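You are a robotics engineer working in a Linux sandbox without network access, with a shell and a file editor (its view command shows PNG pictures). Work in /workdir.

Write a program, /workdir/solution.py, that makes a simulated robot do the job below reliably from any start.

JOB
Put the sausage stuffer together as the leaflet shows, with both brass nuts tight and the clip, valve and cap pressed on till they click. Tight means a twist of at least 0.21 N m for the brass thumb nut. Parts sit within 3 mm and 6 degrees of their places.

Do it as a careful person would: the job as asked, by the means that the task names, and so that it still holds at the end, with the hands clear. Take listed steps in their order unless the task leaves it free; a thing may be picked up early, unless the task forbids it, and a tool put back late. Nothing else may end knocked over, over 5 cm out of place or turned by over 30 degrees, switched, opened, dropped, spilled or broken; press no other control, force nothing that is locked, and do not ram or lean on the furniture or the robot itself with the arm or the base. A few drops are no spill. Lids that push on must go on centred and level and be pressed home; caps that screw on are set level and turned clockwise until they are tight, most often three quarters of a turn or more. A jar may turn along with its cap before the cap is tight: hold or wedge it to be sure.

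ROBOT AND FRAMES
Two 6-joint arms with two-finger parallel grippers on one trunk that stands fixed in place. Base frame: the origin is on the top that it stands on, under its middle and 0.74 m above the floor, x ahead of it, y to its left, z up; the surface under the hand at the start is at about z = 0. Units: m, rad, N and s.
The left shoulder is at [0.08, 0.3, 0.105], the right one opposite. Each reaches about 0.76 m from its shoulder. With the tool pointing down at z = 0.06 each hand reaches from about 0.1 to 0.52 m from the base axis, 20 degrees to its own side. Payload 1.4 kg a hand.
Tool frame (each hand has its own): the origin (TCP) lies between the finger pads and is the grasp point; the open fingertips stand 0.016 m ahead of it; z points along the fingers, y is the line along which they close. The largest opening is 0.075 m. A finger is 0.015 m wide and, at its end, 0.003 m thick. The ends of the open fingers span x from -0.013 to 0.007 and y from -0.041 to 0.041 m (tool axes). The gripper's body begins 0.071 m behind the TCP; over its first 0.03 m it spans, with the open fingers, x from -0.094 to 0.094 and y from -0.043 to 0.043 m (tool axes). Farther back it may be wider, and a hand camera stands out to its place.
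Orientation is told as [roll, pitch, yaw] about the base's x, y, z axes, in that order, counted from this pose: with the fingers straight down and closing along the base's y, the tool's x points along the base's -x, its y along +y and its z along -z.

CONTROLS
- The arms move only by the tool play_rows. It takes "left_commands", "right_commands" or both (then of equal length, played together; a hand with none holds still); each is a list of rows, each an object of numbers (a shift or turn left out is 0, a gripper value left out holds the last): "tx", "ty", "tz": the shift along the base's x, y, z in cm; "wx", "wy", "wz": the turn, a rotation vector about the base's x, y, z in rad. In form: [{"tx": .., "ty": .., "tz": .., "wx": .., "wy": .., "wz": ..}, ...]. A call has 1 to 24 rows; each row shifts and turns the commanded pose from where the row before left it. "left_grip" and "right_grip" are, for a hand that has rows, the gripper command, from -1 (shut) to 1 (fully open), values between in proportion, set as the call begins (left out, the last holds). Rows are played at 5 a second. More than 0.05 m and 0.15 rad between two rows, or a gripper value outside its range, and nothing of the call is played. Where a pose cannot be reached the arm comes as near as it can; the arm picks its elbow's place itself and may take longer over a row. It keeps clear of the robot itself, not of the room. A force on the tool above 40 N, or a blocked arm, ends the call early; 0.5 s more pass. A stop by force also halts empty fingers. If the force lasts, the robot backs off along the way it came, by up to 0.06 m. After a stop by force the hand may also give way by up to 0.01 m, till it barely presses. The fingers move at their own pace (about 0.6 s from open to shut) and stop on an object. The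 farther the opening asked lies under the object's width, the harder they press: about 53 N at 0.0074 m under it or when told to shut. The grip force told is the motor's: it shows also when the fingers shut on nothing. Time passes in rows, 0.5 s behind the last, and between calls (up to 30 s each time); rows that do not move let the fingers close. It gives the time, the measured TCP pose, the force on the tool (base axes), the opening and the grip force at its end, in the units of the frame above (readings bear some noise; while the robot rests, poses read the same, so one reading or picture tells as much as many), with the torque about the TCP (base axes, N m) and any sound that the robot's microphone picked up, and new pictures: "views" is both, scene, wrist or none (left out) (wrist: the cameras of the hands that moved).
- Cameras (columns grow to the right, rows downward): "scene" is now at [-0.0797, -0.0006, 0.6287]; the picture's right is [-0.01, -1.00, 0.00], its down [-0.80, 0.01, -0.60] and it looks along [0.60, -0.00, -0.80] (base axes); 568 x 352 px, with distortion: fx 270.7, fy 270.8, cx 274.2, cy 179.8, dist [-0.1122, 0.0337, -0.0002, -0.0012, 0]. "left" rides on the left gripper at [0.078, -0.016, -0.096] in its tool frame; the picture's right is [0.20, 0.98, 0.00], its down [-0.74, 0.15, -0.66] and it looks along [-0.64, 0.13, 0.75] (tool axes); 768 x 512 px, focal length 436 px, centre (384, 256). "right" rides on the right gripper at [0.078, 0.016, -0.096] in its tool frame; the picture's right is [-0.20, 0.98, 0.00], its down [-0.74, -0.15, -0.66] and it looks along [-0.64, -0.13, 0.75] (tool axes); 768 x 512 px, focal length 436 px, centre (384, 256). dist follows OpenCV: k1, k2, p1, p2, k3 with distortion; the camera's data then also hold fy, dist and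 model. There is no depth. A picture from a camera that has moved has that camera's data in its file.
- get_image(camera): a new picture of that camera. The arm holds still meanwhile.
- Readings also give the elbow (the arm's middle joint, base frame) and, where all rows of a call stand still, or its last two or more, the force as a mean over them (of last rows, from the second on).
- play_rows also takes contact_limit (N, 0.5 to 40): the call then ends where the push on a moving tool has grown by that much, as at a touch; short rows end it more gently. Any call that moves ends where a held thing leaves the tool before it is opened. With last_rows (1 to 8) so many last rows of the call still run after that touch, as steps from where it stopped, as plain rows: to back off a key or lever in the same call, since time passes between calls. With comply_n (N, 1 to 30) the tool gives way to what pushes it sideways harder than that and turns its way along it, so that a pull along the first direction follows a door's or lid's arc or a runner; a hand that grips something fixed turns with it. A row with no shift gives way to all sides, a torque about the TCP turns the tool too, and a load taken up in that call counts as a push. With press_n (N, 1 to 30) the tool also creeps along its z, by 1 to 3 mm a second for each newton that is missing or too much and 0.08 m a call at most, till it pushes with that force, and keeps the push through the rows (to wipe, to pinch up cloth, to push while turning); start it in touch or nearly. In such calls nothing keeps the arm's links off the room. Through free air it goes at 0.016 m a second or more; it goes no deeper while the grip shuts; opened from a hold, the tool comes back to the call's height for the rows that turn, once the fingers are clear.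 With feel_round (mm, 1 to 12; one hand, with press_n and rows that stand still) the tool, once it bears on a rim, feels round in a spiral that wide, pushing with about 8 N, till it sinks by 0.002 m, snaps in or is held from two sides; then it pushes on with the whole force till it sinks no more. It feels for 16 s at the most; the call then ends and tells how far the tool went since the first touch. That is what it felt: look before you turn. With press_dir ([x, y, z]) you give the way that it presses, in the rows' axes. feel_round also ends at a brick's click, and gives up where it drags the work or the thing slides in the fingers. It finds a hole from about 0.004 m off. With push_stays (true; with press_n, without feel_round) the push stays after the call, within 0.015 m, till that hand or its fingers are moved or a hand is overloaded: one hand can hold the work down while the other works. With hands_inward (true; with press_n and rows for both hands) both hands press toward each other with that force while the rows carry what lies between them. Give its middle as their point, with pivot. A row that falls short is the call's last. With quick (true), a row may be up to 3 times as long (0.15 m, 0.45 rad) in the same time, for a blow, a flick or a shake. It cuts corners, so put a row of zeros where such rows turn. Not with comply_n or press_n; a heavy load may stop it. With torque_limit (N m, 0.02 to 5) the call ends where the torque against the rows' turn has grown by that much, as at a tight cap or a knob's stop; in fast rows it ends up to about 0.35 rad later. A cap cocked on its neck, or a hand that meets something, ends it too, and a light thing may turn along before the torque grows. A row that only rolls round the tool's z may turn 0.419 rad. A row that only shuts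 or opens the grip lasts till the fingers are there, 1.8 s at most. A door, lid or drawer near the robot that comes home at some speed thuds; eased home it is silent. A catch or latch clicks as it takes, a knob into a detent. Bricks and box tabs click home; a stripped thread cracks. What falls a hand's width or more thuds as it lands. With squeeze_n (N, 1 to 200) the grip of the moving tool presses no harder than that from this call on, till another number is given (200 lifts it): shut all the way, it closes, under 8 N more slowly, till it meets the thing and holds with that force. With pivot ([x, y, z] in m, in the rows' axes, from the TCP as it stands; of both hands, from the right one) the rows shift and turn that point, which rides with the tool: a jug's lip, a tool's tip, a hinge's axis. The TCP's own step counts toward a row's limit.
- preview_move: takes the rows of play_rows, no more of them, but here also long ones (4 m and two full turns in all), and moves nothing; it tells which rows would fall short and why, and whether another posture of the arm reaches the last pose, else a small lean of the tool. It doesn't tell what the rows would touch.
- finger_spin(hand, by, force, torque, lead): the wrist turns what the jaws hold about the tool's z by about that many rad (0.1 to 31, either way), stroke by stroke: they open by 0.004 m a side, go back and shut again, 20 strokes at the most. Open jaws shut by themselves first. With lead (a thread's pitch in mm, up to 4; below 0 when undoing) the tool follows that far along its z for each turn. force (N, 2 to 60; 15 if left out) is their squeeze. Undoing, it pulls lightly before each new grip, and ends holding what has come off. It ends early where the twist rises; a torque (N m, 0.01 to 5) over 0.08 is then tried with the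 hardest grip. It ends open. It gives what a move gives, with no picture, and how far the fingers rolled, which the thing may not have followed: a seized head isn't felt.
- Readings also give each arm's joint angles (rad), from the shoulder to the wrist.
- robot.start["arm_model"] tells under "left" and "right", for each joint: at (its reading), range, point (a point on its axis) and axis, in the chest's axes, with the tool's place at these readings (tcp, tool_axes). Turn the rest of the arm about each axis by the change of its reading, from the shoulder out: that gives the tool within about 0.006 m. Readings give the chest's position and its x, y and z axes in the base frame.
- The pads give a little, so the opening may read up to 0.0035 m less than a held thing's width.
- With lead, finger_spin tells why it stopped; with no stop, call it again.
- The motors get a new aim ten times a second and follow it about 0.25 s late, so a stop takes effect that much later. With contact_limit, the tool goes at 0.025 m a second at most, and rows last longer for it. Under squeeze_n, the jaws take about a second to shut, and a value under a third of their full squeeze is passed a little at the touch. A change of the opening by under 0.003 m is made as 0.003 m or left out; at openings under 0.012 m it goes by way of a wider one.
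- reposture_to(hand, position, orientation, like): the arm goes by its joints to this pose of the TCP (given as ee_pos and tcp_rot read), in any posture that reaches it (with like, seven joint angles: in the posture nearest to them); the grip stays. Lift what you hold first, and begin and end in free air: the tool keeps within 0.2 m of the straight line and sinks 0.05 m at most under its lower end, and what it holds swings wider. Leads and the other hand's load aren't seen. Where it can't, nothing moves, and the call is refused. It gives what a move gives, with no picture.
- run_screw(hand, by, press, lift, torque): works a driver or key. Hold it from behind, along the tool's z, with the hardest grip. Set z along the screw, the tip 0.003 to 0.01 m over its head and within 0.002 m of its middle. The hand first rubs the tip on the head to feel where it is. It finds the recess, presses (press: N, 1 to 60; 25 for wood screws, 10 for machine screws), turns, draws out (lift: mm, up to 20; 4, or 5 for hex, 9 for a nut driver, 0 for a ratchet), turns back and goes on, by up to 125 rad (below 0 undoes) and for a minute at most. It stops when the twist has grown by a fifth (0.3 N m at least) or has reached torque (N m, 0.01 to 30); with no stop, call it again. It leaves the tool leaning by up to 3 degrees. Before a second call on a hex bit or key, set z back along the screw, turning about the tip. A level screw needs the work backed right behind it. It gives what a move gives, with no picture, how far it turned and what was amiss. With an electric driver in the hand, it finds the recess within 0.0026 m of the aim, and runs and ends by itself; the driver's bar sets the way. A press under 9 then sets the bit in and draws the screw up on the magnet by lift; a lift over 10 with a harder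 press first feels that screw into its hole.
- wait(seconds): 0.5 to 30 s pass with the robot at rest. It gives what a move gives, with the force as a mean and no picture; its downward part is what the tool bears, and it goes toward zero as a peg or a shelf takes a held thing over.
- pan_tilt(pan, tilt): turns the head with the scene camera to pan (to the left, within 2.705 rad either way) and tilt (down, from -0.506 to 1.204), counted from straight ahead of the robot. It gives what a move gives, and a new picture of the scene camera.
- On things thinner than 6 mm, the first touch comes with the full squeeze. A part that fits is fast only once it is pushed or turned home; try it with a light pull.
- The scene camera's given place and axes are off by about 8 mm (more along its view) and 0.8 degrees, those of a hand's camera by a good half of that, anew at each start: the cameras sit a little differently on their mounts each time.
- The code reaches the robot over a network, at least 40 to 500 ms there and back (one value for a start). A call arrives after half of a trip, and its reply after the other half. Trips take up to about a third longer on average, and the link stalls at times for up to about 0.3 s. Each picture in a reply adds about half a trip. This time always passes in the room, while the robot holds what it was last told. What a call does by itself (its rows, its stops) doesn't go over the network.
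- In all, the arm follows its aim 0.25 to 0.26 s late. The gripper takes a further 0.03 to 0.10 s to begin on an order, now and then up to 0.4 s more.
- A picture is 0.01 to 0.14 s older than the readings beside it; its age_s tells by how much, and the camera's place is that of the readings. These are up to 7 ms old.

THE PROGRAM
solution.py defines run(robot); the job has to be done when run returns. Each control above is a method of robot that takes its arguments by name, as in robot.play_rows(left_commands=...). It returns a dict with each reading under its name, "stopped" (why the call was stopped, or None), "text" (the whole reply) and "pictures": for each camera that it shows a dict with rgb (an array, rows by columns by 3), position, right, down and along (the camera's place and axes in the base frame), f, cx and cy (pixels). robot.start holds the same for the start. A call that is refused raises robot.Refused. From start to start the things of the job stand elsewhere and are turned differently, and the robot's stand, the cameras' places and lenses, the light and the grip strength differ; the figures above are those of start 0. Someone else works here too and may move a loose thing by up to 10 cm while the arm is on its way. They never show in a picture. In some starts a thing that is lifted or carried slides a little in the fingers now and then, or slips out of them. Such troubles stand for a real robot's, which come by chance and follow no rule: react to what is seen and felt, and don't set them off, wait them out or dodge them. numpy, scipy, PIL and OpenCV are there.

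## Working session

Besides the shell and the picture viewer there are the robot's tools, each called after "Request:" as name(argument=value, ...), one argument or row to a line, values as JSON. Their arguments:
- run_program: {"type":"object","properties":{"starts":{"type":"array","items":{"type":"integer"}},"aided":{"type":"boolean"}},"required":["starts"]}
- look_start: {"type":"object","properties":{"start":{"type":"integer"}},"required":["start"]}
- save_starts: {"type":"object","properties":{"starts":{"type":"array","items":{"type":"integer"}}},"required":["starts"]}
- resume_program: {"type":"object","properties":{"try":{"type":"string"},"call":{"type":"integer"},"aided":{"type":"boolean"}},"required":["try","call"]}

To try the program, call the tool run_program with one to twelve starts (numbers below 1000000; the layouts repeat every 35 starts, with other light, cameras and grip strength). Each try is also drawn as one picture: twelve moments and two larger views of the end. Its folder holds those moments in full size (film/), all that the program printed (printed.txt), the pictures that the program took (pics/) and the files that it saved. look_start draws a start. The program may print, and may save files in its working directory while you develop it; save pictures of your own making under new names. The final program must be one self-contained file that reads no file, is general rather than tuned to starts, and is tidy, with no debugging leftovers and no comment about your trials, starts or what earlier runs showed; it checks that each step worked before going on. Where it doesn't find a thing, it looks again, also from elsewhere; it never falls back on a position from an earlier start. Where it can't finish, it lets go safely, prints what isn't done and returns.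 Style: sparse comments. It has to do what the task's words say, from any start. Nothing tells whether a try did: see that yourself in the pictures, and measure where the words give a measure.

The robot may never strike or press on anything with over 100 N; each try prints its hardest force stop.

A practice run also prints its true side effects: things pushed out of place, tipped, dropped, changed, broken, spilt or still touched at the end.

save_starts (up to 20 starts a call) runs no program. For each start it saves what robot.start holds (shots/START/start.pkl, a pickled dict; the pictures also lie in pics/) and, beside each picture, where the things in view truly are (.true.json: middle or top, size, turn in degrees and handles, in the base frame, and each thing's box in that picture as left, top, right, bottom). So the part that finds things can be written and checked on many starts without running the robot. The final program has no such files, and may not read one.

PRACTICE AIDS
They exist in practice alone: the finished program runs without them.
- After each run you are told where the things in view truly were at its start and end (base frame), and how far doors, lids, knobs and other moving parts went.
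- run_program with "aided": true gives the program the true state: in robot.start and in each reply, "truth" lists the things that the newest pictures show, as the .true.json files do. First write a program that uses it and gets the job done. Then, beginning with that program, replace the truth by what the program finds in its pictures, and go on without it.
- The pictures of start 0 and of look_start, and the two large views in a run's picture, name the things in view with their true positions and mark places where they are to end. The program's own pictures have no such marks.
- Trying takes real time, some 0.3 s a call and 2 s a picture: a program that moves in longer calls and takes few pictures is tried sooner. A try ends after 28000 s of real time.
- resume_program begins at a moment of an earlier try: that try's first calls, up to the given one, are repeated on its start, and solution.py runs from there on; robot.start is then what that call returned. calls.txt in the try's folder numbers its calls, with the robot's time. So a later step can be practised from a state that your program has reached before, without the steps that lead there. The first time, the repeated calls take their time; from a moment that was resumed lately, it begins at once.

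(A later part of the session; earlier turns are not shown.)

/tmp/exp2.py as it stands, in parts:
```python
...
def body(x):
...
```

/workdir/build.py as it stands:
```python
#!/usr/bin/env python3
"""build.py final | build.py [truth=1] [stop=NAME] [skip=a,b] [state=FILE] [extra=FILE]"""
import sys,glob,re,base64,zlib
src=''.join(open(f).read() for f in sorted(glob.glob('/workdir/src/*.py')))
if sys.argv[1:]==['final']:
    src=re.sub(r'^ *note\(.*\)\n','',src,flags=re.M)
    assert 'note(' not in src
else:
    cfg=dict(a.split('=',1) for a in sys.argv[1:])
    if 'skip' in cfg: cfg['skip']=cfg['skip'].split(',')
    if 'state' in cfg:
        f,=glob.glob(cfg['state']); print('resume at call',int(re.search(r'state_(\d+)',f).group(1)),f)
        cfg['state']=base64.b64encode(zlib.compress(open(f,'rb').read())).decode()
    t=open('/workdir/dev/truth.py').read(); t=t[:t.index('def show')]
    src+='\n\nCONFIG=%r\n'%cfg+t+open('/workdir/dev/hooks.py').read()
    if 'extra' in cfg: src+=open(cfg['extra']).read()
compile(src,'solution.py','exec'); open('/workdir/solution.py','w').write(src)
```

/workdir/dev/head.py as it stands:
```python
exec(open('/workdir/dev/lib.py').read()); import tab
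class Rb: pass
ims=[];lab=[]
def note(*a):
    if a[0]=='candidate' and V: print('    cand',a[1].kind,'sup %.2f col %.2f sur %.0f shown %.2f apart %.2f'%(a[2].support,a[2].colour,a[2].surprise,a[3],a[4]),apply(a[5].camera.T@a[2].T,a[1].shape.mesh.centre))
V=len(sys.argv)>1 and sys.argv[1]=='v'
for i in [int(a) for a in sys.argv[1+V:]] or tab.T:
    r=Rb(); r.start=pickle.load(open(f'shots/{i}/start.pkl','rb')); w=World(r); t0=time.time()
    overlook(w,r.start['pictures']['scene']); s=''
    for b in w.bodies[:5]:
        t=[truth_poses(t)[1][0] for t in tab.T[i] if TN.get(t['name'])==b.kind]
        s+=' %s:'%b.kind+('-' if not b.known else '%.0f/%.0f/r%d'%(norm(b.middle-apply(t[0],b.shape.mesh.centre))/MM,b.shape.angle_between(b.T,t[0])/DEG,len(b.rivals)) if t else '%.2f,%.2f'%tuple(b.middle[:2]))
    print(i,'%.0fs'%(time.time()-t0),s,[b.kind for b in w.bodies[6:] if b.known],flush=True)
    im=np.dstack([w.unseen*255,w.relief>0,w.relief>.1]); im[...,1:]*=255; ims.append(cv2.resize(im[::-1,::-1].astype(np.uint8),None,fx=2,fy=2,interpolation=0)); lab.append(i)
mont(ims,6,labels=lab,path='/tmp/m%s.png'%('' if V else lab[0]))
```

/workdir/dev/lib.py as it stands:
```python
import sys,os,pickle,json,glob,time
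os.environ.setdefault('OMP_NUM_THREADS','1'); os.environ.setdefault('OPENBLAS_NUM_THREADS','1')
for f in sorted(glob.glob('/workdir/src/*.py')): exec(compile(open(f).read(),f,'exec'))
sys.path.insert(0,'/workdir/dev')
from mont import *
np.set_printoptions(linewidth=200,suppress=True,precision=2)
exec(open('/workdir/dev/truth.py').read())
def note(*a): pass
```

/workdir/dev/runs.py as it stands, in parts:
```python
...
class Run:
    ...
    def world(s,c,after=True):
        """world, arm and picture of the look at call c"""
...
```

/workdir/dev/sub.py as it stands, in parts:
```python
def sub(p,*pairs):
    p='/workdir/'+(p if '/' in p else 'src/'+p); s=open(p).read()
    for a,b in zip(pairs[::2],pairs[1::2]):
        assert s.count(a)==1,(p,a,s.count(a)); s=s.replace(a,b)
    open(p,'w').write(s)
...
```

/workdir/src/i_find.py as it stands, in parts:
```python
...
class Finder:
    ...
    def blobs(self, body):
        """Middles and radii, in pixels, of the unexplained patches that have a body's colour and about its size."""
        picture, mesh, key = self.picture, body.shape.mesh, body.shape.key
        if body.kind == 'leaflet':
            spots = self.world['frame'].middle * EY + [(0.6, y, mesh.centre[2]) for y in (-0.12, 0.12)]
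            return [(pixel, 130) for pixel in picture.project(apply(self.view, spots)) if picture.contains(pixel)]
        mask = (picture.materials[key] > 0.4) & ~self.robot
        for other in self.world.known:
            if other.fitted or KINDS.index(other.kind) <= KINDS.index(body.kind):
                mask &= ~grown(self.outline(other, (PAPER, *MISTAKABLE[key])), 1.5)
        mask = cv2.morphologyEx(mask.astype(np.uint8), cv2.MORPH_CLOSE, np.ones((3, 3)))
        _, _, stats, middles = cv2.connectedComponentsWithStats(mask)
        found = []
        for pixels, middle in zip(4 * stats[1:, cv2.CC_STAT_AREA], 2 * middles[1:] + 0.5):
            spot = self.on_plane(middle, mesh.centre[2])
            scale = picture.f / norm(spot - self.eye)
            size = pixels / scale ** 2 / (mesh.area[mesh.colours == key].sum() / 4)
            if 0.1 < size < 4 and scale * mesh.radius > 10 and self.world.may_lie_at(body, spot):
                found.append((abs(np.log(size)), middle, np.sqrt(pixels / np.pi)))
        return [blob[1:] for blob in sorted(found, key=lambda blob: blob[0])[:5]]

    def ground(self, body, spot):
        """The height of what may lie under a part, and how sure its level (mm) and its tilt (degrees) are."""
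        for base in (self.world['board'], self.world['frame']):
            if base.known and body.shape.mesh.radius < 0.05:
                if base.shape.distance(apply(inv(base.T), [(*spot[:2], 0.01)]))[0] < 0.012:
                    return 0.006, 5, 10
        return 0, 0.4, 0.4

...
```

```bash
cd /workdir; cat src/b_shapes.py; sed -n 1,200p src/e_filter.py | grep -n "def \|^class "
```

```text
# ---------------------------------------------------------------- parts

RED, STEEL, MEAT, WHITE, BLUE, BRASS, BLACK, WOOD, PAPER, TABLE, HOLE = range(11)
FRONT = rx(np.pi / 2)
UPRIGHT, ON_SIDE, UPSIDE_DOWN = np.eye(3), rx(np.pi / 2), rx(np.pi)
ALL_ROUND = rz(np.arange(24) * 15 * DEG)
HALF_TURN = rz(np.array([0, np.pi]))
VENT = np.array([24.4, 0, 18])

# Where to pinch a part (mm): the middle, the closing axis, the width, and half the faces' length and height
Site = collections.namedtuple('Site', 'centre axis width half_length half_height cost', defaults=[0])


class Shape:
    """A part's looks and bulk, the turns that leave it alike, how it can lie and where it can be pinched."""

    def __init__(self, lofts, alike=(UPRIGHT,), rests=(UPRIGHT,), sites=(), lean=180, glare=0.1, key=None):
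        self.mesh, self.glare = Mesh(lofts), glare * MM
        self.alike, self.round, self.sites, self.lean = pose(R=np.array(alike)), len(alike) > 4, sites, lean
        self.rests = [pose(-(self.mesh.vertices @ R[2]).min() * EZ, R) for R in rests]
        self.cell = np.clip(self.mesh.radius / 30, 2.5 * MM, 6 * MM)
        skin = self.mesh.surface(self.cell / 2.5)[0]
        self.tree, self.corner = cKDTree(skin), skin.min(0) - 0.08
        empty = np.ones(np.ceil((skin.max(0) + 0.08 - self.corner) / self.cell).astype(int), bool)
        empty[tuple(((skin - self.corner) / self.cell).astype(int).T)] = False
        self.field = (ndimage.distance_transform_edt(empty) * self.cell).astype(np.float32)
        self.cloud = self.mesh.surface(np.clip(self.mesh.radius / 10, 3 * MM, 8 * MM))[0]
        self.corners = np.array(list(itertools.product(*zip(skin.min(0), skin.max(0)))))
        self.patches = self.mesh.surface(self.mesh.radius / 12)
        self.key = lofts[0][0] if key is None else key
        self.key_point = self.patches[0][self.patches[2] == self.key].mean(0)

    def angle_between(self, A, B):
        """How far two poses are turned from each other, short of the turns that leave the part alike."""
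        traces = np.einsum('nij,ij->n', self.alike[:, :3, :3], A[:3, :3].T @ B[:3, :3])
        return np.arccos(np.clip(A[:3, 2] @ B[:3, 2] if self.round else (traces.max() - 1) / 2, -1, 1))

    def distance(self, points):
        cells = np.clip(((points - self.corner) / self.cell).astype(int), 0, np.array(self.field.shape) - 1)
        d = self.field[cells[..., 0], cells[..., 1], cells[..., 2]]
        near = d < 2.1 * self.cell
        d[near] = self.tree.query(points[near])[0]
        return d


def frame_shape():
    ring = [[(r * np.cos(a), r * np.sin(a), z) for r, z in ((39.7, 14), (39.7, 25.8), (46, 25.8), (46, 14))]
            for a in np.linspace(-54.6, 234.6, 56) * DEG]
    rim = [[(x * (37.1 + out), y * (26.3 + out) - 115, z) for x, y in ((1, -1), (1, 1), (-1, 1), (-1, -1))]
           for out, z in ((3.3, 14), (3.3, 17.2), (0, 17.2), (0, 14))]
    post = [(12, 14), (12, 17.8), (9, 20.1), (9, 144), (3.7, 144), (3.7, 170), (2.5, 171.3), (0, 171.3)]
    lofts = [(RED, slab(179.7, 209.6, 4.1, [(120, 1.4), (0, 1.4, 4.2), (0, 14, 4.2), (120, 14)], at=(0, -45, 0))),
             (RED, np.array(ring)), (RED, np.array(rim))]
    for s in (-1, 1):
        lofts += [(RED, box(s * 23.5, s * 29.8, -51.7, -34.3, 14, 27.4)), (STEEL, lathe(post, at=(s * 70, 0, 0)))]
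    return Shape(lofts, glare=0.3)


def barrel_shape():
    lofts = [(STEEL, lathe([(0, 0), (39.5, 0), (39.5, 95), (37.3, 95), (37.3, 71)], n=72)),
             (MEAT, lathe([(37.3, 71), (0, 71)], n=72)),
             (STEEL, box(-22, 22, -45.4, -33, 3.5, 41)), (STEEL, box(-22, 22, -53.4, -45.4, 3.5, 6.5))]
    for s in (-1, 1):
        lofts += [(STEEL, box(s * 18, s * 22.1, -53.4, -45.4, 6.5, 41)),
                  (STEEL, box(s * 13.5, s * 18, -53.4, -50.6, 6.5, 39))]
    return Shape(lofts, sites=[Site(R @ (38.4, 0, 85), R @ EX, 2.2, 1, 10) for R in ALL_ROUND],
                 lean=40, glare=0.4, key=MEAT)


def horn_shape():
    flange = prism([(16.9 * x, 16.9 * y, 4.5) for x, y in ((1, -1), (1, 1), (-1, 1), (-1, -1))], 0, 4, R=FRONT)
    tube = lathe([(12.6, 4), (8.05, 32.5), (6.6, 86), (5.4, 86), (5.4, 60)], R=FRONT)
    return Shape([(WHITE, flange), (WHITE, tube)], ry(np.arange(4) * np.pi / 2), (rx(7.2 * DEG), rx(-np.pi / 2)),
                 [Site((0, -24, 0), EX, 21, 8, 0, 0.4), Site((0, -44, 0), EX, 16, 10, 0)])


def clip_shape():
    lofts = [(BLACK, slab(52, 14.6, 1.9, [(99, 8.9), (0, 8.9), (0, 17.7, 1.9), (99, 17.7)]))]
    lofts += [(BLACK, box(s * 22.7, s * 26, -7.15, 7.15, 0, 8.9)) for s in (-1, 1)]
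    return Shape(lofts, HALF_TURN, (UPRIGHT, ON_SIDE, UPSIDE_DOWN), [Site((0, 0, 9), EX, 52, 6, 8)])


def piston_shape():
    return Shape([(WHITE, lathe([(0, 0), (36, 0, 1.5), (36, 6)], n=64)), (BLUE, lathe([(36, 6), (36, 11)], n=64)),
                  (WHITE, lathe([(36, 11), (36, 18, 1), (11, 18)], n=64)),
                  (WHITE, lathe([(11, 18), (11, 36), (4.9, 36), (4.9, 18)])),
                  (HOLE, lathe([(3.05, 0), (3.05, -18)], at=VENT, n=20))],
                 sites=[Site((0, 0, 28), R @ EX, 22, 0, 8) for R in ALL_ROUND[:12]], lean=50)


def yoke_shape():
    lofts = [(RED, box(-86, 86, -15.9, 15.9, 0.3, 9.7)), (RED, box(-19.8, 33.8, -21.9, 21.9, 10, 45)),
             (STEEL, lathe([(9, 22), (9, 43.9), (0, 43.9)], at=(16, 0, 28.2), R=FRONT)),
             (STEEL, box(11.4, 20.6, -67.9, -43.9, 23.6, 32.8))]
    lofts += [(HOLE, lathe([(r, z), (r, 0)], at=(x, 0, 0), n=24))
              for x, r, z in ((-70, 4.9, 9.7), (70, 4.9, 9.7), (0, 6.5, 45))]
    return Shape(lofts, lean=60, sites=[Site((7, -3, 33), EX, 53.6, 10, 12), Site((-5, 0, 35), EY, 43.8, 10, 10, 0.4)])


def crank_shape():
    socket = [[(5.2 * x, y, 5.2 * z) for x, z in ((1, -1), (1, 1), (-1, 1), (-1, -1))] for y in (0, -22)]
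    grip = [(0, 19.8), (5.4, 19.8), (10.3, 27.2), (10.3, 60.6), (5.85, 65), (0, 65)]
    return Shape([(STEEL, lathe([(0, 0), (11, 0), (11, 22), (0, 22)], R=FRONT)), (HOLE, np.array(socket)),
                  (STEEL, box(8, 77.7, -19.8, -15.7, -6.4, 6.4)), (BLACK, lathe(grip, at=(70, 0, 0), R=FRONT))],
                 rests=(UPRIGHT, ry(np.pi)), glare=0.4, key=BLACK,
                 sites=[Site((33, -17.7, 0), EY, 4.2, 12, 6.4), Site((70, -43, 0), EX, 20.6, 14, 0, 2)])


def rod_shape():
    profile = [(0, 0), (4.5, 0), (4.5, 21), (5.8, 24), (5.8, 115), (6, 116), (6, 129, 1), (0, 129)]
    return Shape([(STEEL, lathe(profile, n=20))], ALL_ROUND, (ON_SIDE,), [Site((0, 0, 120), EX, 12, 0, 8)], glare=0.4)


def board_shape():
    return Shape([(WOOD, slab(270, 70, 2, [(150, 0), (0, 0), (0, 10, 1.5), (150, 10)])),
                  (WOOD, lathe([(15.9, 10), (15.9, 34), (5, 34), (5, 10)], at=(-105, 0, 0))),
                  (WOOD, lathe([(8, 10), (8, 17), (3, 17), (3, 10)], at=(-55, 0, 0)))])


@functools.lru_cache()
def shapes():
    lying = (UPRIGHT, ON_SIDE, UPSIDE_DOWN)
    pan = [(99, 0), (0, 0, 1.5), (0, 10), (0.25, 13.7), (1.9, 13.7), (2, 2, 1.5), (99, 2)]
    valve = [(0, -4.8), (2.2, -4.8), (2.75, -3.8), (2.75, 0), (7, 0), (7, 15.6, 1.9), (0, 15.6)]
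    nut = [(3.9, 0), (11, 0), (11, 5.1), (13.6, 5.1), (13.6, 15.6), (11.8, 18), (3.9, 18), (3.9, 0)]
    cap = [(6, 0), (11, 0), (11, 21.1, 6.9), (0, 21.1)]
    sheet = slab(420, 297, 1, [(250, -2), (0, -2), (0, 0), (250, 0)], at=rx(63 * DEG) @ (0, 148.5, 0), R=rx(63 * DEG))
    return dict(
        frame=frame_shape(), barrel=barrel_shape(), horn=horn_shape(), clip=clip_shape(), piston=piston_shape(),
        yoke=yoke_shape(), crank=crank_shape(), rod=rod_shape(), board=board_shape(), leaflet=Shape([(PAPER, sheet)]),
        pan=Shape([(STEEL, slab(72, 50, 4.7, pan))], HALF_TURN, lean=60, glare=0.8,
                  sites=[Site((0, 0, 8), EY, 50, 12, 6), Site((34.8, 0, 8), EX, 2.4, 8, 6, 1),
                         Site((0, 23.8, 8), EY, 2.4, 12, 6, 1), Site((-34.8, 0, 8), EX, 2.4, 8, 6, 1),
                         Site((0, -23.8, 8), EY, 2.4, 12, 6, 1)]),
        valve=Shape([(BLUE, lathe(valve, n=24))], ALL_ROUND, lying[1:], [Site((0, 0, 7.5), EX, 14, 0, 7)]),
        nut=Shape([(BRASS, lathe(nut))], ALL_ROUND, lying, [Site((0, 0, 10.4), EX, 27.4, 0, 5.3)], glare=0.25),
        cap=Shape([(BLACK, lathe(cap))], ALL_ROUND, lying, [Site((0, 0, 8.5), EX, 22, 0, 8.5)]))
8:class Guess:
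11:    def __init__(self, T, J=None):
14:    def __matmul__(self, other):
18:    def inverse(self):
22:class Filter:
25:    def __init__(self):
28:    def enrol(self, member, covariance):
34:    def covariance(self, guess):
37:    def remap(self, slot, rows, noise):
43:    def absorb(self, guess, information, pull):
53:    def tie(self, guess, T, covariance):
58:class Node:
61:    def __init__(self, belief, T, covariance, parent=None):
65:    def correct(self, step):
68:    def guess(self):
74:    def T(self):
77:    def loosen(self, covariance):
80:    def put(self, guess, covariance, parent=None):
85:    def rides_on(self, other):
89:class Calibration:
95:    def __init__(self, belief, side, q):
104:    def correct(self, step):
108:    def slack_at(self, q):
111:    def moved_to(self, q):
115:    def shake(self, kept):
123:    def bend(self):
128:    def evaluate(self, q):
142:    def guess(self):
147:    def T(self):
150:    def reading_for(self, T):
156:    def room(self, q):
```

```bash
cd /workdir; python3 - <<'E'
import sys; sys.path.insert(0,'dev')
from sub import *
sub('src/i_find.py',"""        for base in (self.world['board'], self.world['frame']):""","""        if body.kind == 'leaflet':
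            return 0, 4, 2
        for base in (self.world['board'], self.world['frame']):""")
E
cat dev/sub.py; ./build.py inspect=1 "stop=drip pan"; python3 dev/head.py 16 21 25 27 2>&1 | tail -20
```

```text
def sub(p,*pairs):
    p='/workdir/'+(p if '/' in p else 'src/'+p); s=open(p).read()
    for a,b in zip(pairs[::2],pairs[1::2]):
        assert s.count(a)==1,(p,a,s.count(a)); s=s.replace(a,b)
    open(p,'w').write(s)
def between(p,a,b,new):
    p='/workdir/'+(p if '/' in p else 'src/'+p); s=open(p).read(); i=s.index(a); j=s.index(b,i) if b else len(s)
    open(p,'w').write(s[:i]+new+s[j:])
16 7s  frame:12/0/r0 leaflet:0.62,0.24 board:0.45,-0.02 barrel:11/21/r7 yoke:11/0/r0 []
21 7s  frame:11/1/r0 leaflet:0.60,-0.07 board:- barrel:- yoke:10/0/r0 []
25 5s  frame:8/0/r0 leaflet:0.61,0.02 board:8/0/r1 barrel:- yoke:7/0/r0 []
27 5s  frame:9/0/r0 leaflet:0.62,0.00 board:10/1/r1 barrel:- yoke:10/0/r0 []
```

Request:
run_program(
  starts=[0,1,2,3,4,5,6,7,8,9,10,11],
  aided=true,
)

```text
start 0: the program ran to its end; ended at 246 s after 91 calls; force stops 0; side effects: none; picture: runs/027_start0/film.png
truly, at the start (base frame, m): stuffer frame middle [0.425, 0.046, 0.086], turned -2.0 degrees; drip pan middle [0.255, 0.012, 0.007], turned -5.0 degrees; filled barrel middle [0.467, 0.246, 0.048], turned -77.0 degrees; stuffing horn middle [0.379, 0.367, 0.012], turned -93.0 degrees; piston middle [0.237, 0.126, 0.018], turned 121.0 degrees; gear yoke middle [0.262, -0.166, 0.023], turned -84.0 degrees; toothed rod middle [0.438, -0.12, 0.075], turned -90.0 degrees; crank middle [0.324, -0.339, 0.01], turned -69.0 degrees; horn clip middle [0.311, 0.419, 0.009], turned -173.0 degrees; air valve middle [0.5, -0.181, 0.007], turned -84.0 degrees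; brass thumb nut middle [0.537, -0.255, 0.009], turned 56.0 degrees; brass thumb nut middle [0.363, -0.104, 0.009], turned 28.0 degrees; rod cap middle [0.361, -0.167, 0.011], turned 161.0 degrees; parts board middle [0.438, -0.225, 0.017], turned -90.0 degrees; drying arm middle [0.398, -0.497, 0.019], turned -90.0 degrees; drying arm middle [0.438, -0.497, 0.019], turned -90.0 degrees
truly, at the end (base frame, m): stuffer frame middle [0.425, 0.046, 0.086], turned -2.0 degrees; drip pan middle [0.255, 0.012, 0.007], turned -5.0 degrees; filled barrel middle [0.467, 0.246, 0.048], turned -77.0 degrees; stuffing horn middle [0.379, 0.367, 0.012], turned -93.0 degrees; piston middle [0.237, 0.126, 0.018], turned 121.0 degrees; gear yoke middle [0.262, -0.166, 0.023], turned -84.0 degrees; toothed rod middle [0.438, -0.12, 0.075], turned -90.0 degrees; crank middle [0.324, -0.339, 0.01], turned -69.0 degrees; horn clip middle [0.311, 0.419, 0.009], turned -173.0 degrees; air valve middle [0.5, -0.181, 0.007], turned -84.0 degrees; brass thumb nut middle [0.537, -0.255, 0.009], turned 56.0 degrees; brass thumb nut middle [0.363, -0.104, 0.009], turned 28.0 degrees; rod cap middle [0.361, -0.167, 0.011], turned 161.0 degrees; parts board middle [0.438, -0.225, 0.017], turned -90.0 degrees; leaflet middle [0.646, 0.058, 0.133], turned -89.0 degrees; drying arm middle [0.478, -0.497, 0.019], turned -90.0 degrees
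survey 201s 14 views board:NONE
calls 91 robot 246s real 502s cpu 84s MB 289

start 1: the program ran to its end; ended at 411 s after 154 calls; force stops 0; side effects: none; picture: runs/027_start1/film.png
truly, at the start (base frame, m): stuffer frame middle [0.414, 0.062, 0.086], turned -85.0 degrees; drip pan middle [0.587, 0.326, 0.007], turned 42.0 degrees; filled barrel middle [0.466, 0.231, 0.048], turned -95.0 degrees; stuffing horn middle [0.263, 0.274, 0.012], turned -125.0 degrees; piston middle [0.164, 0.119, 0.018], turned -39.0 degrees; gear yoke middle [0.196, -0.159, 0.023], turned 34.0 degrees; toothed rod middle [0.438, -0.12, 0.075], turned -90.0 degrees; crank middle [0.281, -0.315, 0.01], turned -68.0 degrees; horn clip middle [0.433, 0.352, 0.009], turned -28.0 degrees; air valve middle [0.351, -0.122, 0.007], turned 109.0 degrees; brass thumb nut middle [0.544, -0.247, 0.009], turned 35.0 degrees; brass thumb nut middle [0.389, -0.255, 0.012], turned 126.0 degrees; rod cap middle [0.357, -0.329, 0.011], turned 79.0 degrees; parts board middle [0.438, -0.225, 0.017], turned -90.0 degrees; drying arm middle [0.398, -0.497, 0.019], turned -90.0 degrees; drying arm middle [0.438, -0.497, 0.019], turned -90.0 degrees
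truly, at the end (base frame, m): stuffer frame middle [0.414, 0.062, 0.086], turned -85.0 degrees; drip pan middle [0.587, 0.326, 0.007], turned 42.0 degrees; filled barrel middle [0.466, 0.231, 0.048], turned -95.0 degrees; stuffing horn middle [0.263, 0.274, 0.012], turned -125.0 degrees; piston middle [0.164, 0.119, 0.018], turned -39.0 degrees; gear yoke middle [0.196, -0.159, 0.023], turned 34.0 degrees; toothed rod middle [0.428, -0.089, 0.075], turned -84.0 degrees; crank middle [0.281, -0.315, 0.01], turned -68.0 degrees; horn clip middle [0.433, 0.352, 0.009], turned -28.0 degrees; air valve middle [0.351, -0.122, 0.007], turned 109.0 degrees; brass thumb nut middle [0.544, -0.247, 0.009], turned 35.0 degrees; brass thumb nut middle [0.39, -0.252, 0.009], turned 136.0 degrees; rod cap middle [0.357, -0.329, 0.011], turned 79.0 degrees; parts board middle [0.436, -0.197, 0.017], turned -86.0 degrees; leaflet middle [0.642, 0.05, 0.133], turned -90.0 degrees; dowel rest middle [0.378, -0.497, 0.009], turned -90.0 degrees
survey 374s 28 views frame:8mm/1deg/r0 board:28mm/4deg/r0 barrel:9mm/1deg/r0 yoke:6mm/1deg/r0 piston:8mm/0deg/r0 crank:8mm/1deg/r0 pan:381mm/43deg/r0 horn:9mm/1deg/r0 clip:837mm/180deg/r0 rod:238mm/90deg/r0 cap:7mm/0deg/r0 nut:7mm/0deg/r0 nut:141mm/4deg/r0 valve:7mm/0deg/r0
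calls 154 robot 411s real 614s cpu 103s MB 293

start 2: the program ran to its end; ended at 422 s after 133 calls; force stops 0; side effects: none; picture: runs/027_start2/film.png
truly, at the start (base frame, m): stuffer frame middle [0.373, 0.139, 0.086], turned -90.0 degrees; drip pan middle [0.193, 0.186, 0.007], turned 72.0 degrees; filled barrel middle [0.35, 0.322, 0.048], turned -86.0 degrees; stuffing horn middle [0.183, 0.357, 0.012], turned -106.0 degrees; piston middle [0.435, 0.456, 0.018], turned 3.0 degrees; gear yoke middle [0.235, -0.037, 0.023], turned -166.0 degrees; toothed rod middle [0.438, -0.02, 0.075], turned -90.0 degrees; crank middle [0.335, -0.241, 0.01], turned -12.0 degrees; horn clip middle [0.148, 0.466, 0.009], turned -54.0 degrees; air valve middle [0.512, -0.229, 0.007], turned -81.0 degrees; brass thumb nut middle [0.377, -0.022, 0.009], turned -69.0 degrees; brass thumb nut middle [0.345, -0.138, 0.009], turned -150.0 degrees; rod cap middle [0.639, -0.167, 0.011], turned 132.0 degrees; drying arm middle [0.398, -0.397, 0.019], turned -90.0 degrees; drying arm middle [0.438, -0.397, 0.019], turned -90.0 degrees; drying arm middle [0.358, -0.397, 0.019], turned -90.0 degrees
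truly, at the end (base frame, m): stuffer frame middle [0.373, 0.139, 0.086], turned -90.0 degrees; drip pan middle [0.193, 0.186, 0.007], turned 72.0 degrees; filled barrel middle [0.35, 0.322, 0.048], turned -86.0 degrees; stuffing horn middle [0.183, 0.357, 0.012], turned -106.0 degrees; piston middle [0.435, 0.456, 0.018], turned 3.0 degrees; gear yoke middle [0.235, -0.037, 0.023], turned -166.0 degrees; toothed rod middle [0.438, -0.02, 0.075], turned -90.0 degrees; crank middle [0.335, -0.241, 0.01], turned -12.0 degrees; air valve middle [0.512, -0.229, 0.007], turned -81.0 degrees; brass thumb nut middle [0.377, -0.022, 0.009], turned -69.0 degrees; brass thumb nut middle [0.345, -0.138, 0.009], turned -150.0 degrees; rod cap middle [0.639, -0.167, 0.011], turned 132.0 degrees; drying arm middle [0.278, -0.397, 0.019], turned -90.0 degrees; drying arm middle [0.318, -0.397, 0.019], turned -90.0 degrees; drying arm middle [0.358, -0.397, 0.019], turned -90.0 degrees; drying arm middle [0.398, -0.397, 0.019], turned -90.0 degrees
survey 409s 29 views frame:NONE board:9mm/1deg/r0 barrel:19mm/3deg/r0 yoke:24mm/2deg/r0 piston:19mm/14deg/r20 crank:6mm/0deg/r0 pan:17mm/3deg/r0 horn:14mm/1deg/r0 clip:737mm/180deg/r6 rod:5mm/0deg/r0 cap:5mm/0deg/r0 nut:9mm/0deg/r0 valve:NONE
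calls 133 robot 422s real 701s cpu 155s MB 289

start 3: the program ran to its end; ended at 402 s after 152 calls; force stops 0; side effects: none; picture: runs/027_start3/film.png
truly, at the start (base frame, m): stuffer frame middle [0.411, 0.058, 0.086], turned -92.0 degrees; drip pan middle [0.311, 0.224, 0.007], turned -118.0 degrees; filled barrel middle [0.43, 0.242, 0.048], turned -123.0 degrees; stuffing horn middle [0.27, 0.318, 0.012], turned -111.0 degrees; piston middle [0.29, 0.42, 0.018], turned -160.0 degrees; gear yoke middle [0.147, 0.025, 0.023], turned -68.0 degrees; toothed rod middle [0.432, -0.118, 0.075], turned -92.0 degrees; crank middle [0.323, -0.106, 0.01], turned -104.0 degrees; horn clip middle [0.131, 0.183, 0.009], turned 159.0 degrees; air valve middle [0.419, -0.38, 0.007], turned 142.0 degrees; brass thumb nut middle [0.231, -0.152, 0.009], turned 43.0 degrees; brass thumb nut middle [0.433, -0.227, 0.019], turned 25.0 degrees; rod cap middle [0.503, -0.238, 0.011], turned -83.0 degrees; parts board middle [0.428, -0.223, 0.017], turned -92.0 degrees; drying arm middle [0.398, -0.497, 0.019], turned -90.0 degrees; drying arm middle [0.438, -0.497, 0.019], turned -90.0 degrees
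truly, at the end (base frame, m): stuffer frame middle [0.411, 0.058, 0.086], turned -92.0 degrees; drip pan middle [0.311, 0.224, 0.007], turned -118.0 degrees; filled barrel middle [0.43, 0.242, 0.048], turned -123.0 degrees; stuffing horn middle [0.27, 0.318, 0.012], turned -111.0 degrees; piston middle [0.29, 0.42, 0.018], turned -160.0 degrees; gear yoke middle [0.147, 0.025, 0.023], turned -68.0 degrees; toothed rod middle [0.432, -0.118, 0.075], turned -92.0 degrees; crank middle [0.323, -0.106, 0.01], turned -104.0 degrees; horn clip middle [0.131, 0.183, 0.009], turned 159.0 degrees; air valve middle [0.419, -0.38, 0.007], turned 142.0 degrees; brass thumb nut middle [0.231, -0.152, 0.009], turned 43.0 degrees; brass thumb nut middle [0.433, -0.227, 0.019], turned 25.0 degrees; rod cap middle [0.503, -0.238, 0.011], turned -83.0 degrees; broccoli rabe bundle middle [0.253, 0.555, 0.026], turned -90.0 degrees; broccoli rabe bundle middle [0.323, 0.555, 0.026], turned -20.0 degrees; broccoli rabe bundle middle [0.393, 0.555, 0.026], turned 50.0 degrees
survey 379s 29 views frame:7mm/0deg/r0 board:10mm/179deg/r0 barrel:NONE yoke:6mm/0deg/r0 piston:3mm/14deg/r1 crank:9mm/1deg/r0 pan:728mm/61deg/r0 clip:5mm/1deg/r0 rod:9mm/1deg/r0 cap:10mm/0deg/r0 nut:10mm/2deg/r0 nut:8mm/0deg/r0 valve:11mm/1deg/r0
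calls 152 robot 402s real 610s cpu 89s MB 288

start 4: the program ran to its end; ended at 419 s after 150 calls; force stops 0; side effects: none; picture: runs/027_start4/film.png
truly, at the start (base frame, m): stuffer frame middle [0.392, -0.001, 0.086], turned -94.0 degrees; drip pan middle [0.15, 0.009, 0.007], turned 165.0 degrees; filled barrel middle [0.289, 0.162, 0.048], turned -76.0 degrees; stuffing horn middle [0.294, 0.276, 0.012], turned -83.0 degrees; piston middle [0.457, 0.228, 0.018], turned -133.0 degrees; gear yoke middle [0.221, -0.245, 0.023], turned 11.0 degrees; toothed rod middle [0.478, -0.172, 0.075], turned -93.0 degrees; crank middle [0.234, -0.389, 0.01], turned -52.0 degrees; horn clip middle [0.342, 0.364, 0.009], turned -17.0 degrees; air valve middle [0.237, -0.014, 0.007], turned -128.0 degrees; brass thumb nut middle [0.389, -0.192, 0.009], turned -144.0 degrees; brass thumb nut middle [0.435, -0.328, 0.019], turned -169.0 degrees; rod cap middle [0.389, -0.136, 0.011], turned 74.0 degrees; parts board middle [0.472, -0.277, 0.017], turned -93.0 degrees; broccoli rabe bundle middle [0.393, 0.505, 0.026], turned 50.0 degrees; drying arm middle [0.398, -0.547, 0.019], turned -90.0 degrees
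truly, at the end (base frame, m): stuffer frame middle [0.392, -0.001, 0.086], turned -94.0 degrees; drip pan middle [0.15, 0.009, 0.007], turned 165.0 degrees; filled barrel middle [0.289, 0.162, 0.048], turned -76.0 degrees; stuffing horn middle [0.294, 0.276, 0.012], turned -83.0 degrees; piston middle [0.457, 0.228, 0.018], turned -133.0 degrees; gear yoke middle [0.221, -0.245, 0.023], turned 11.0 degrees; toothed rod middle [0.478, -0.172, 0.075], turned -93.0 degrees; crank middle [0.234, -0.389, 0.01], turned -52.0 degrees; horn clip middle [0.342, 0.364, 0.009], turned -17.0 degrees; air valve middle [0.237, -0.014, 0.007], turned -128.0 degrees; brass thumb nut middle [0.389, -0.192, 0.009], turned -144.0 degrees; brass thumb nut middle [0.435, -0.328, 0.019], turned -169.0 degrees; rod cap middle [0.389, -0.136, 0.011], turned 74.0 degrees; drying arm middle [0.278, -0.547, 0.019], turned -90.0 degrees; drying arm middle [0.318, -0.547, 0.019], turned -90.0 degrees; drying arm middle [0.358, -0.547, 0.019], turned -90.0 degrees
survey 401s 29 views frame:5mm/0deg/r0 board:5mm/0deg/r0 barrel:NONE yoke:5mm/0deg/r0 piston:5mm/0deg/r0 crank:5mm/1deg/r0 pan:4mm/1deg/r0 clip:4mm/0deg/r0 cap:4mm/0deg/r0 nut:4mm/0deg/r0 nut:5mm/1deg/r0 valve:4mm/1deg/r0
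calls 150 robot 418s real 581s cpu 82s MB 288

start 5: the program ran to its end; ended at 232 s after 76 calls; force stops 0; side effects: none; picture: runs/027_start5/film.png
truly, at the start (base frame, m): stuffer frame middle [0.39, -0.047, 0.086], turned -90.0 degrees; drip pan middle [0.126, -0.08, 0.007], turned 173.0 degrees; filled barrel middle [0.469, 0.15, 0.048], turned -73.0 degrees; stuffing horn middle [0.208, 0.207, 0.012], turned -57.0 degrees; piston middle [0.405, 0.268, 0.018], turned -160.0 degrees; gear yoke middle [0.228, -0.24, 0.023], turned 156.0 degrees; toothed rod middle [0.438, -0.22, 0.075], turned -90.0 degrees; crank middle [0.329, -0.385, 0.01], turned 3.0 degrees; horn clip middle [0.204, 0.047, 0.009], turned 18.0 degrees; air valve middle [0.456, -0.349, 0.017], turned 125.0 degrees; brass thumb nut middle [0.535, -0.259, 0.009], turned 178.0 degrees; brass thumb nut middle [0.603, -0.351, 0.009], turned 6.0 degrees; rod cap middle [0.357, -0.231, 0.011], turned 12.0 degrees; parts board middle [0.438, -0.325, 0.017], turned -90.0 degrees; broccoli rabe bundle middle [0.393, 0.455, 0.026], turned 50.0 degrees; broccoli rabe bundle middle [0.323, 0.455, 0.026], turned -20.0 degrees
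truly, at the end (base frame, m): stuffer frame middle [0.39, -0.047, 0.086], turned -90.0 degrees; drip pan middle [0.126, -0.08, 0.007], turned 173.0 degrees; filled barrel middle [0.469, 0.15, 0.048], turned -73.0 degrees; stuffing horn middle [0.208, 0.207, 0.012], turned -57.0 degrees; piston middle [0.405, 0.268, 0.018], turned -160.0 degrees; gear yoke middle [0.228, -0.24, 0.023], turned 156.0 degrees; toothed rod middle [0.438, -0.22, 0.075], turned -90.0 degrees; crank middle [0.329, -0.385, 0.01], turned 3.0 degrees; horn clip middle [0.204, 0.047, 0.009], turned 18.0 degrees; air valve middle [0.456, -0.349, 0.017], turned 125.0 degrees; brass thumb nut middle [0.535, -0.259, 0.009], turned 178.0 degrees; brass thumb nut middle [0.603, -0.351, 0.009], turned 6.0 degrees; rod cap middle [0.357, -0.231, 0.011], turned 12.0 degrees; parts board middle [0.438, -0.325, 0.017], turned -90.0 degrees; drying arm middle [0.438, -0.597, 0.019], turned -90.0 degrees; drying arm middle [0.398, -0.597, 0.019], turned -90.0 degrees
survey 154s 9 views board:4mm/1deg/r0 yoke:4mm/0deg/r0 crank:5mm/0deg/r0 pan:595mm/9deg/r0 horn:865mm/2deg/r2 clip:4mm/0deg/r0 cap:5mm/0deg/r0 nut:4mm/0deg/r0 valve:5mm/4deg/r0
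calls 76 robot 232s real 496s cpu 83s MB 289

start 6: the program ran to its end; ended at 284 s after 101 calls; force stops 0; side effects: none; picture: runs/027_start6/film.png
truly, at the start (base frame, m): stuffer frame middle [0.375, 0.16, 0.086], turned -83.0 degrees; drip pan middle [0.164, 0.153, 0.007], turned 104.0 degrees; filled barrel middle [0.384, 0.334, 0.048], turned -102.0 degrees; stuffing horn middle [0.201, 0.401, 0.012], turned -117.0 degrees; piston middle [0.177, 0.298, 0.018], turned -82.0 degrees; gear yoke middle [0.295, -0.062, 0.023], turned 87.0 degrees; toothed rod middle [0.427, -0.003, 0.075], turned -92.0 degrees; crank middle [0.151, -0.172, 0.01], turned -135.0 degrees; air valve middle [0.445, -0.198, 0.017], turned 151.0 degrees; brass thumb nut middle [0.499, -0.023, 0.009], turned -178.0 degrees; brass thumb nut middle [0.544, -0.179, 0.009], turned 103.0 degrees; rod cap middle [0.499, -0.147, 0.011], turned 9.0 degrees; drying arm middle [0.398, -0.397, 0.019], turned -90.0 degrees; drying arm middle [0.438, -0.397, 0.019], turned -90.0 degrees; drying arm middle [0.358, -0.397, 0.019], turned -90.0 degrees; dowel rest middle [0.378, -0.397, 0.009], turned -90.0 degrees
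truly, at the end (base frame, m): stuffer frame middle [0.375, 0.16, 0.086], turned -83.0 degrees; drip pan middle [0.164, 0.153, 0.007], turned 104.0 degrees; filled barrel middle [0.384, 0.334, 0.048], turned -102.0 degrees; stuffing horn middle [0.201, 0.401, 0.012], turned -117.0 degrees; piston middle [0.177, 0.298, 0.018], turned -82.0 degrees; gear yoke middle [0.295, -0.062, 0.023], turned 87.0 degrees; toothed rod middle [0.427, -0.003, 0.075], turned -93.0 degrees; crank middle [0.151, -0.172, 0.01], turned -135.0 degrees; horn clip middle [0.324, 0.52, 0.009], turned -176.0 degrees; air valve middle [0.443, -0.198, 0.017], turned 150.0 degrees; brass thumb nut middle [0.499, -0.023, 0.009], turned -178.0 degrees; brass thumb nut middle [0.544, -0.179, 0.009], turned 103.0 degrees; rod cap middle [0.499, -0.147, 0.011], turned 9.0 degrees; leaflet middle [0.635, 0.131, 0.133], turned -92.0 degrees; parts board middle [0.424, -0.108, 0.017], turned -92.0 degrees; drying arm middle [0.318, -0.397, 0.019], turned -90.0 degrees
survey 252s 18 views frame:4mm/0deg/r0 board:NONE barrel:9mm/146deg/r0 pan:NONE horn:4mm/0deg/r0 clip:4mm/0deg/r0 rod:107mm/90deg/r1 nut:5mm/0deg/r0 nut:4mm/0deg/r0
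calls 101 robot 283s real 519s cpu 83s MB 292

start 7: the program ran to its end; ended at 243 s after 84 calls; force stops 0; side effects: none; picture: runs/027_start7/film.png
truly, at the start (base frame, m): stuffer frame middle [0.355, 0.04, 0.086], turned -89.0 degrees; drip pan middle [0.447, 0.432, 0.007], turned -35.0 degrees; filled barrel middle [0.37, 0.215, 0.048], turned -103.0 degrees; stuffing horn middle [0.399, 0.345, 0.012], turned -73.0 degrees; piston middle [0.157, 0.311, 0.018], turned -91.0 degrees; gear yoke middle [0.202, -0.179, 0.023], turned 167.0 degrees; toothed rod middle [0.454, -0.112, 0.075], turned -89.0 degrees; crank middle [0.289, -0.34, 0.01], turned 60.0 degrees; horn clip middle [0.253, 0.245, 0.009], turned -37.0 degrees; air valve middle [0.504, -0.229, 0.01], turned 65.0 degrees; brass thumb nut middle [0.561, -0.221, 0.009], turned -25.0 degrees; brass thumb nut middle [0.338, -0.225, 0.009], turned 8.0 degrees; rod cap middle [0.368, -0.149, 0.011], turned -148.0 degrees; parts board middle [0.456, -0.217, 0.017], turned -89.0 degrees; drying arm middle [0.398, -0.497, 0.019], turned -90.0 degrees; drying arm middle [0.438, -0.497, 0.019], turned -90.0 degrees
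truly, at the end (base frame, m): stuffer frame middle [0.355, 0.04, 0.086], turned -89.0 degrees; drip pan middle [0.447, 0.432, 0.007], turned -35.0 degrees; filled barrel middle [0.37, 0.215, 0.048], turned -103.0 degrees; stuffing horn middle [0.399, 0.345, 0.012], turned -73.0 degrees; piston middle [0.157, 0.311, 0.018], turned -91.0 degrees; gear yoke middle [0.202, -0.179, 0.023], turned 167.0 degrees; toothed rod middle [0.454, -0.112, 0.075], turned -89.0 degrees; crank middle [0.289, -0.34, 0.01], turned 60.0 degrees; horn clip middle [0.253, 0.245, 0.009], turned -37.0 degrees; air valve middle [0.504, -0.229, 0.01], turned 65.0 degrees; brass thumb nut middle [0.561, -0.221, 0.009], turned -25.0 degrees; brass thumb nut middle [0.338, -0.225, 0.009], turned 8.0 degrees; rod cap middle [0.368, -0.149, 0.011], turned -148.0 degrees; parts board middle [0.456, -0.217, 0.017], turned -89.0 degrees; drying arm middle [0.478, -0.497, 0.019], turned -90.0 degrees; drying arm middle [0.438, -0.497, 0.019], turned -90.0 degrees
survey 202s 13 views frame:9mm/0deg/r0 board:8mm/1deg/r0 barrel:24mm/174deg/r0 yoke:8mm/1deg/r0 piston:11mm/0deg/r0 crank:6mm/1deg/r0 pan:256mm/36deg/r0 horn:11mm/0deg/r0 clip:10mm/180deg/r0 rod:8mm/0deg/r0 cap:8mm/0deg/r0 nut:7mm/0deg/r0 nut:6mm/0deg/r0 valve:7mm/1deg/r0
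calls 84 robot 243s real 492s cpu 81s MB 291

start 8: the program ran to its end; ended at 322 s after 138 calls; force stops 0; side effects: none; picture: runs/027_start8/film.png
truly, at the start (base frame, m): stuffer frame middle [0.388, 0.151, 0.086], turned -86.0 degrees; drip pan middle [0.188, 0.153, 0.007], turned 174.0 degrees; filled barrel middle [0.322, 0.317, 0.048], turned 179.0 degrees; piston middle [0.497, 0.453, 0.018], turned -26.0 degrees; gear yoke middle [0.25, -0.066, 0.023], turned 87.0 degrees; toothed rod middle [0.461, -0.011, 0.075], turned -93.0 degrees; crank middle [0.296, -0.241, 0.01], turned -22.0 degrees; horn clip middle [0.231, 0.236, 0.009], turned 20.0 degrees; air valve middle [0.437, -0.165, 0.017], turned -62.0 degrees; brass thumb nut middle [0.383, -0.117, 0.009], turned -62.0 degrees; brass thumb nut middle [0.384, -0.224, 0.009], turned -92.0 degrees; rod cap middle [0.543, -0.226, 0.011], turned -169.0 degrees; drying arm middle [0.398, -0.397, 0.019], turned -90.0 degrees; drying arm middle [0.438, -0.397, 0.019], turned -90.0 degrees; drying arm middle [0.358, -0.397, 0.019], turned -90.0 degrees; dowel rest middle [0.378, -0.397, 0.009], turned -90.0 degrees
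truly, at the end (base frame, m): stuffer frame middle [0.388, 0.151, 0.086], turned -86.0 degrees; drip pan middle [0.188, 0.153, 0.007], turned 174.0 degrees; filled barrel middle [0.322, 0.317, 0.048], turned 179.0 degrees; stuffing horn middle [0.186, 0.359, 0.012], turned -53.0 degrees; piston middle [0.497, 0.453, 0.018], turned -26.0 degrees; gear yoke middle [0.25, -0.066, 0.023], turned 87.0 degrees; toothed rod middle [0.461, -0.011, 0.075], turned -93.0 degrees; crank middle [0.296, -0.241, 0.01], turned -22.0 degrees; horn clip middle [0.231, 0.236, 0.009], turned 20.0 degrees; air valve middle [0.437, -0.165, 0.017], turned -62.0 degrees; brass thumb nut middle [0.383, -0.117, 0.009], turned -62.0 degrees; brass thumb nut middle [0.384, -0.224, 0.009], turned -92.0 degrees; rod cap middle [0.543, -0.226, 0.011], turned -169.0 degrees; parts board middle [0.455, -0.116, 0.017], turned -93.0 degrees; drying arm middle [0.478, -0.397, 0.019], turned -90.0 degrees; drying arm middle [0.438, -0.397, 0.019], turned -90.0 degrees
survey 274s 28 views board:4mm/1deg/r0 barrel:NONE yoke:4mm/0deg/r0 crank:5mm/0deg/r0 nut:4mm/0deg/r0 nut:4mm/0deg/r0 valve:6mm/2deg/r0
calls 138 robot 322s real 523s cpu 72s MB 289

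start 9: the program ran to its end; ended at 238 s after 99 calls; force stops 0; side effects: none; picture: runs/027_start9/film.png
truly, at the start (base frame, m): stuffer frame middle [0.401, -0.036, 0.086], turned -91.0 degrees; drip pan middle [0.155, 0.016, 0.007], turned 147.0 degrees; filled barrel middle [0.463, 0.134, 0.048], turned -108.0 degrees; stuffing horn middle [0.393, 0.282, 0.012], turned -57.0 degrees; piston middle [0.617, 0.2, 0.018], turned 6.0 degrees; gear yoke middle [0.211, -0.249, 0.023], turned -82.0 degrees; toothed rod middle [0.433, -0.264, 0.075], turned -91.0 degrees; crank middle [0.322, -0.415, 0.01], turned -71.0 degrees; horn clip middle [0.169, 0.233, 0.009], turned -3.0 degrees; air valve middle [0.365, -0.179, 0.007], turned -93.0 degrees; brass thumb nut middle [0.522, -0.358, 0.009], turned 83.0 degrees; brass thumb nut middle [0.628, -0.397, 0.009], turned -165.0 degrees; rod cap middle [0.506, -0.286, 0.011], turned -112.0 degrees; parts board middle [0.43, -0.369, 0.017], turned -92.0 degrees; broccoli rabe bundle middle [0.393, 0.455, 0.026], turned 50.0 degrees; broccoli rabe bundle middle [0.323, 0.455, 0.026], turned -20.0 degrees
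truly, at the end (base frame, m): stuffer frame middle [0.401, -0.036, 0.086], turned -91.0 degrees; drip pan middle [0.155, 0.016, 0.007], turned 147.0 degrees; filled barrel middle [0.463, 0.134, 0.048], turned -108.0 degrees; stuffing horn middle [0.393, 0.282, 0.012], turned -57.0 degrees; piston middle [0.617, 0.2, 0.018], turned 6.0 degrees; gear yoke middle [0.211, -0.249, 0.023], turned -82.0 degrees; toothed rod middle [0.433, -0.264, 0.075], turned -91.0 degrees; crank middle [0.322, -0.415, 0.01], turned -71.0 degrees; horn clip middle [0.169, 0.233, 0.009], turned -3.0 degrees; air valve middle [0.365, -0.179, 0.007], turned -93.0 degrees; brass thumb nut middle [0.628, -0.397, 0.009], turned -165.0 degrees; rod cap middle [0.506, -0.286, 0.011], turned -112.0 degrees; parts board middle [0.43, -0.369, 0.017], turned -92.0 degrees; leaflet middle [0.645, -0.103, 0.133], turned -92.0 degrees; drying arm middle [0.318, -0.597, 0.019], turned -90.0 degrees; drying arm middle [0.358, -0.597, 0.019], turned -90.0 degrees
survey 213s 21 views frame:10mm/1deg/r0 board:8mm/1deg/r0 barrel:12mm/1deg/r0 yoke:7mm/0deg/r0 piston:13mm/1deg/r0 crank:7mm/1deg/r0 pan:663mm/34deg/r0 horn:12mm/1deg/r0 clip:835mm/90deg/r0 rod:9mm/0deg/r0 cap:9mm/0deg/r0 nut:10mm/0deg/r0 nut:9mm/0deg/r0 valve:9mm/1deg/r0
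calls 99 robot 238s real 429s cpu 60s MB 288

start 10: the program ran to its end; ended at 375 s after 138 calls; force stops 0; side effects: none; picture: runs/027_start10/film.png
truly, at the start (base frame, m): stuffer frame middle [0.378, -0.05, 0.086], turned -90.0 degrees; drip pan middle [0.118, 0.016, 0.007], turned -167.0 degrees; filled barrel middle [0.322, 0.117, 0.048], turned 35.0 degrees; stuffing horn middle [0.31, 0.226, 0.012], turned -104.0 degrees; piston middle [0.448, 0.278, 0.018], turned -79.0 degrees; gear yoke middle [0.279, -0.282, 0.023], turned 86.0 degrees; toothed rod middle [0.443, -0.226, 0.075], turned -90.0 degrees; horn clip middle [0.423, 0.19, 0.009], turned 3.0 degrees; air valve middle [0.364, -0.343, 0.007], turned 21.0 degrees; brass thumb nut middle [0.559, -0.473, 0.009], turned 123.0 degrees; brass thumb nut middle [0.512, -0.158, 0.009], turned -90.0 degrees; rod cap middle [0.43, -0.167, 0.011], turned 147.0 degrees; parts board middle [0.443, -0.331, 0.017], turned -90.0 degrees; broccoli rabe bundle middle [0.393, 0.455, 0.026], turned 50.0 degrees; broccoli rabe bundle middle [0.323, 0.455, 0.026], turned -20.0 degrees; serving board middle [0.323, 0.525, 0.006], turned -90.0 degrees
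truly, at the end (base frame, m): stuffer frame middle [0.378, -0.05, 0.086], turned -90.0 degrees; drip pan middle [0.118, 0.016, 0.007], turned -167.0 degrees; filled barrel middle [0.322, 0.117, 0.048], turned 35.0 degrees; stuffing horn middle [0.31, 0.226, 0.012], turned -104.0 degrees; piston middle [0.448, 0.278, 0.018], turned -79.0 degrees; gear yoke middle [0.279, -0.282, 0.023], turned 86.0 degrees; toothed rod middle [0.443, -0.226, 0.075], turned -90.0 degrees; crank middle [0.258, -0.446, 0.01], turned -175.0 degrees; horn clip middle [0.423, 0.19, 0.009], turned 3.0 degrees; air valve middle [0.364, -0.343, 0.007], turned 21.0 degrees; brass thumb nut middle [0.559, -0.473, 0.009], turned 123.0 degrees; brass thumb nut middle [0.512, -0.158, 0.009], turned -90.0 degrees; rod cap middle [0.43, -0.167, 0.011], turned 147.0 degrees; parts board middle [0.443, -0.331, 0.017], turned -90.0 degrees; leaflet middle [0.642, -0.05, 0.133], turned -90.0 degrees; broccoli rabe bundle middle [0.323, 0.455, 0.026], turned -20.0 degrees
survey 374s 29 views frame:5mm/0deg/r0 barrel:NONE yoke:5mm/0deg/r0 piston:5mm/0deg/r0 pan:5mm/0deg/r0 horn:6mm/1deg/r0 clip:5mm/0deg/r0 cap:5mm/0deg/r0 nut:4mm/0deg/r0
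calls 138 robot 374s real 602s cpu 99s MB 288

start 11: the program ran to its end; ended at 271 s after 82 calls; force stops 0; side effects: none; picture: runs/027_start11/film.png
truly, at the start (base frame, m): stuffer frame middle [0.386, 0.054, 0.086], turned -90.0 degrees; drip pan middle [0.154, 0.134, 0.007], turned -105.0 degrees; filled barrel middle [0.414, 0.252, 0.048], turned -111.0 degrees; stuffing horn middle [0.21, 0.221, 0.012], turned -76.0 degrees; piston middle [0.397, 0.451, 0.018], turned -147.0 degrees; gear yoke middle [0.21, -0.231, 0.023], turned -92.0 degrees; toothed rod middle [0.451, -0.09, 0.075], turned -94.0 degrees; crank middle [0.311, -0.121, 0.01], turned 92.0 degrees; horn clip middle [0.279, 0.392, 0.009], turned -28.0 degrees; air valve middle [0.291, -0.237, 0.007], turned -41.0 degrees; brass thumb nut middle [0.388, -0.392, 0.009], turned 90.0 degrees; brass thumb nut middle [0.553, -0.289, 0.009], turned 22.0 degrees; rod cap middle [0.235, -0.112, 0.011], turned 73.0 degrees; parts board middle [0.445, -0.195, 0.017], turned -94.0 degrees; drying arm middle [0.398, -0.497, 0.019], turned -90.0 degrees; drying arm middle [0.438, -0.497, 0.019], turned -90.0 degrees
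truly, at the end (base frame, m): stuffer frame middle [0.386, 0.054, 0.086], turned -90.0 degrees; drip pan middle [0.154, 0.134, 0.007], turned -105.0 degrees; filled barrel middle [0.414, 0.252, 0.048], turned -111.0 degrees; stuffing horn middle [0.21, 0.221, 0.012], turned -76.0 degrees; piston middle [0.397, 0.451, 0.018], turned -147.0 degrees; gear yoke middle [0.21, -0.231, 0.023], turned -92.0 degrees; toothed rod middle [0.451, -0.09, 0.075], turned -94.0 degrees; crank middle [0.311, -0.121, 0.01], turned 92.0 degrees; horn clip middle [0.339, 0.349, 0.009], turned -29.0 degrees; air valve middle [0.291, -0.237, 0.007], turned -41.0 degrees; brass thumb nut middle [0.388, -0.392, 0.009], turned 90.0 degrees; brass thumb nut middle [0.553, -0.289, 0.009], turned 22.0 degrees; rod cap middle [0.235, -0.112, 0.011], turned 73.0 degrees; drying arm middle [0.318, -0.497, 0.019], turned -90.0 degrees; drying arm middle [0.358, -0.497, 0.019], turned -90.0 degrees; drying arm middle [0.278, -0.497, 0.019], turned -90.0 degrees
survey 196s 10 views frame:11mm/1deg/r0 board:11mm/1deg/r0 barrel:13mm/2deg/r0 yoke:6mm/1deg/r0 piston:15mm/164deg/r6 crank:8mm/2deg/r0 pan:403mm/28deg/r0 horn:9mm/1deg/r0 clip:NONE rod:11mm/0deg/r0 cap:6mm/0deg/r0 nut:13mm/0deg/r0 nut:11mm/0deg/r0 valve:8mm/3deg/r0
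calls 82 robot 270s real 534s cpu 93s MB 291
```

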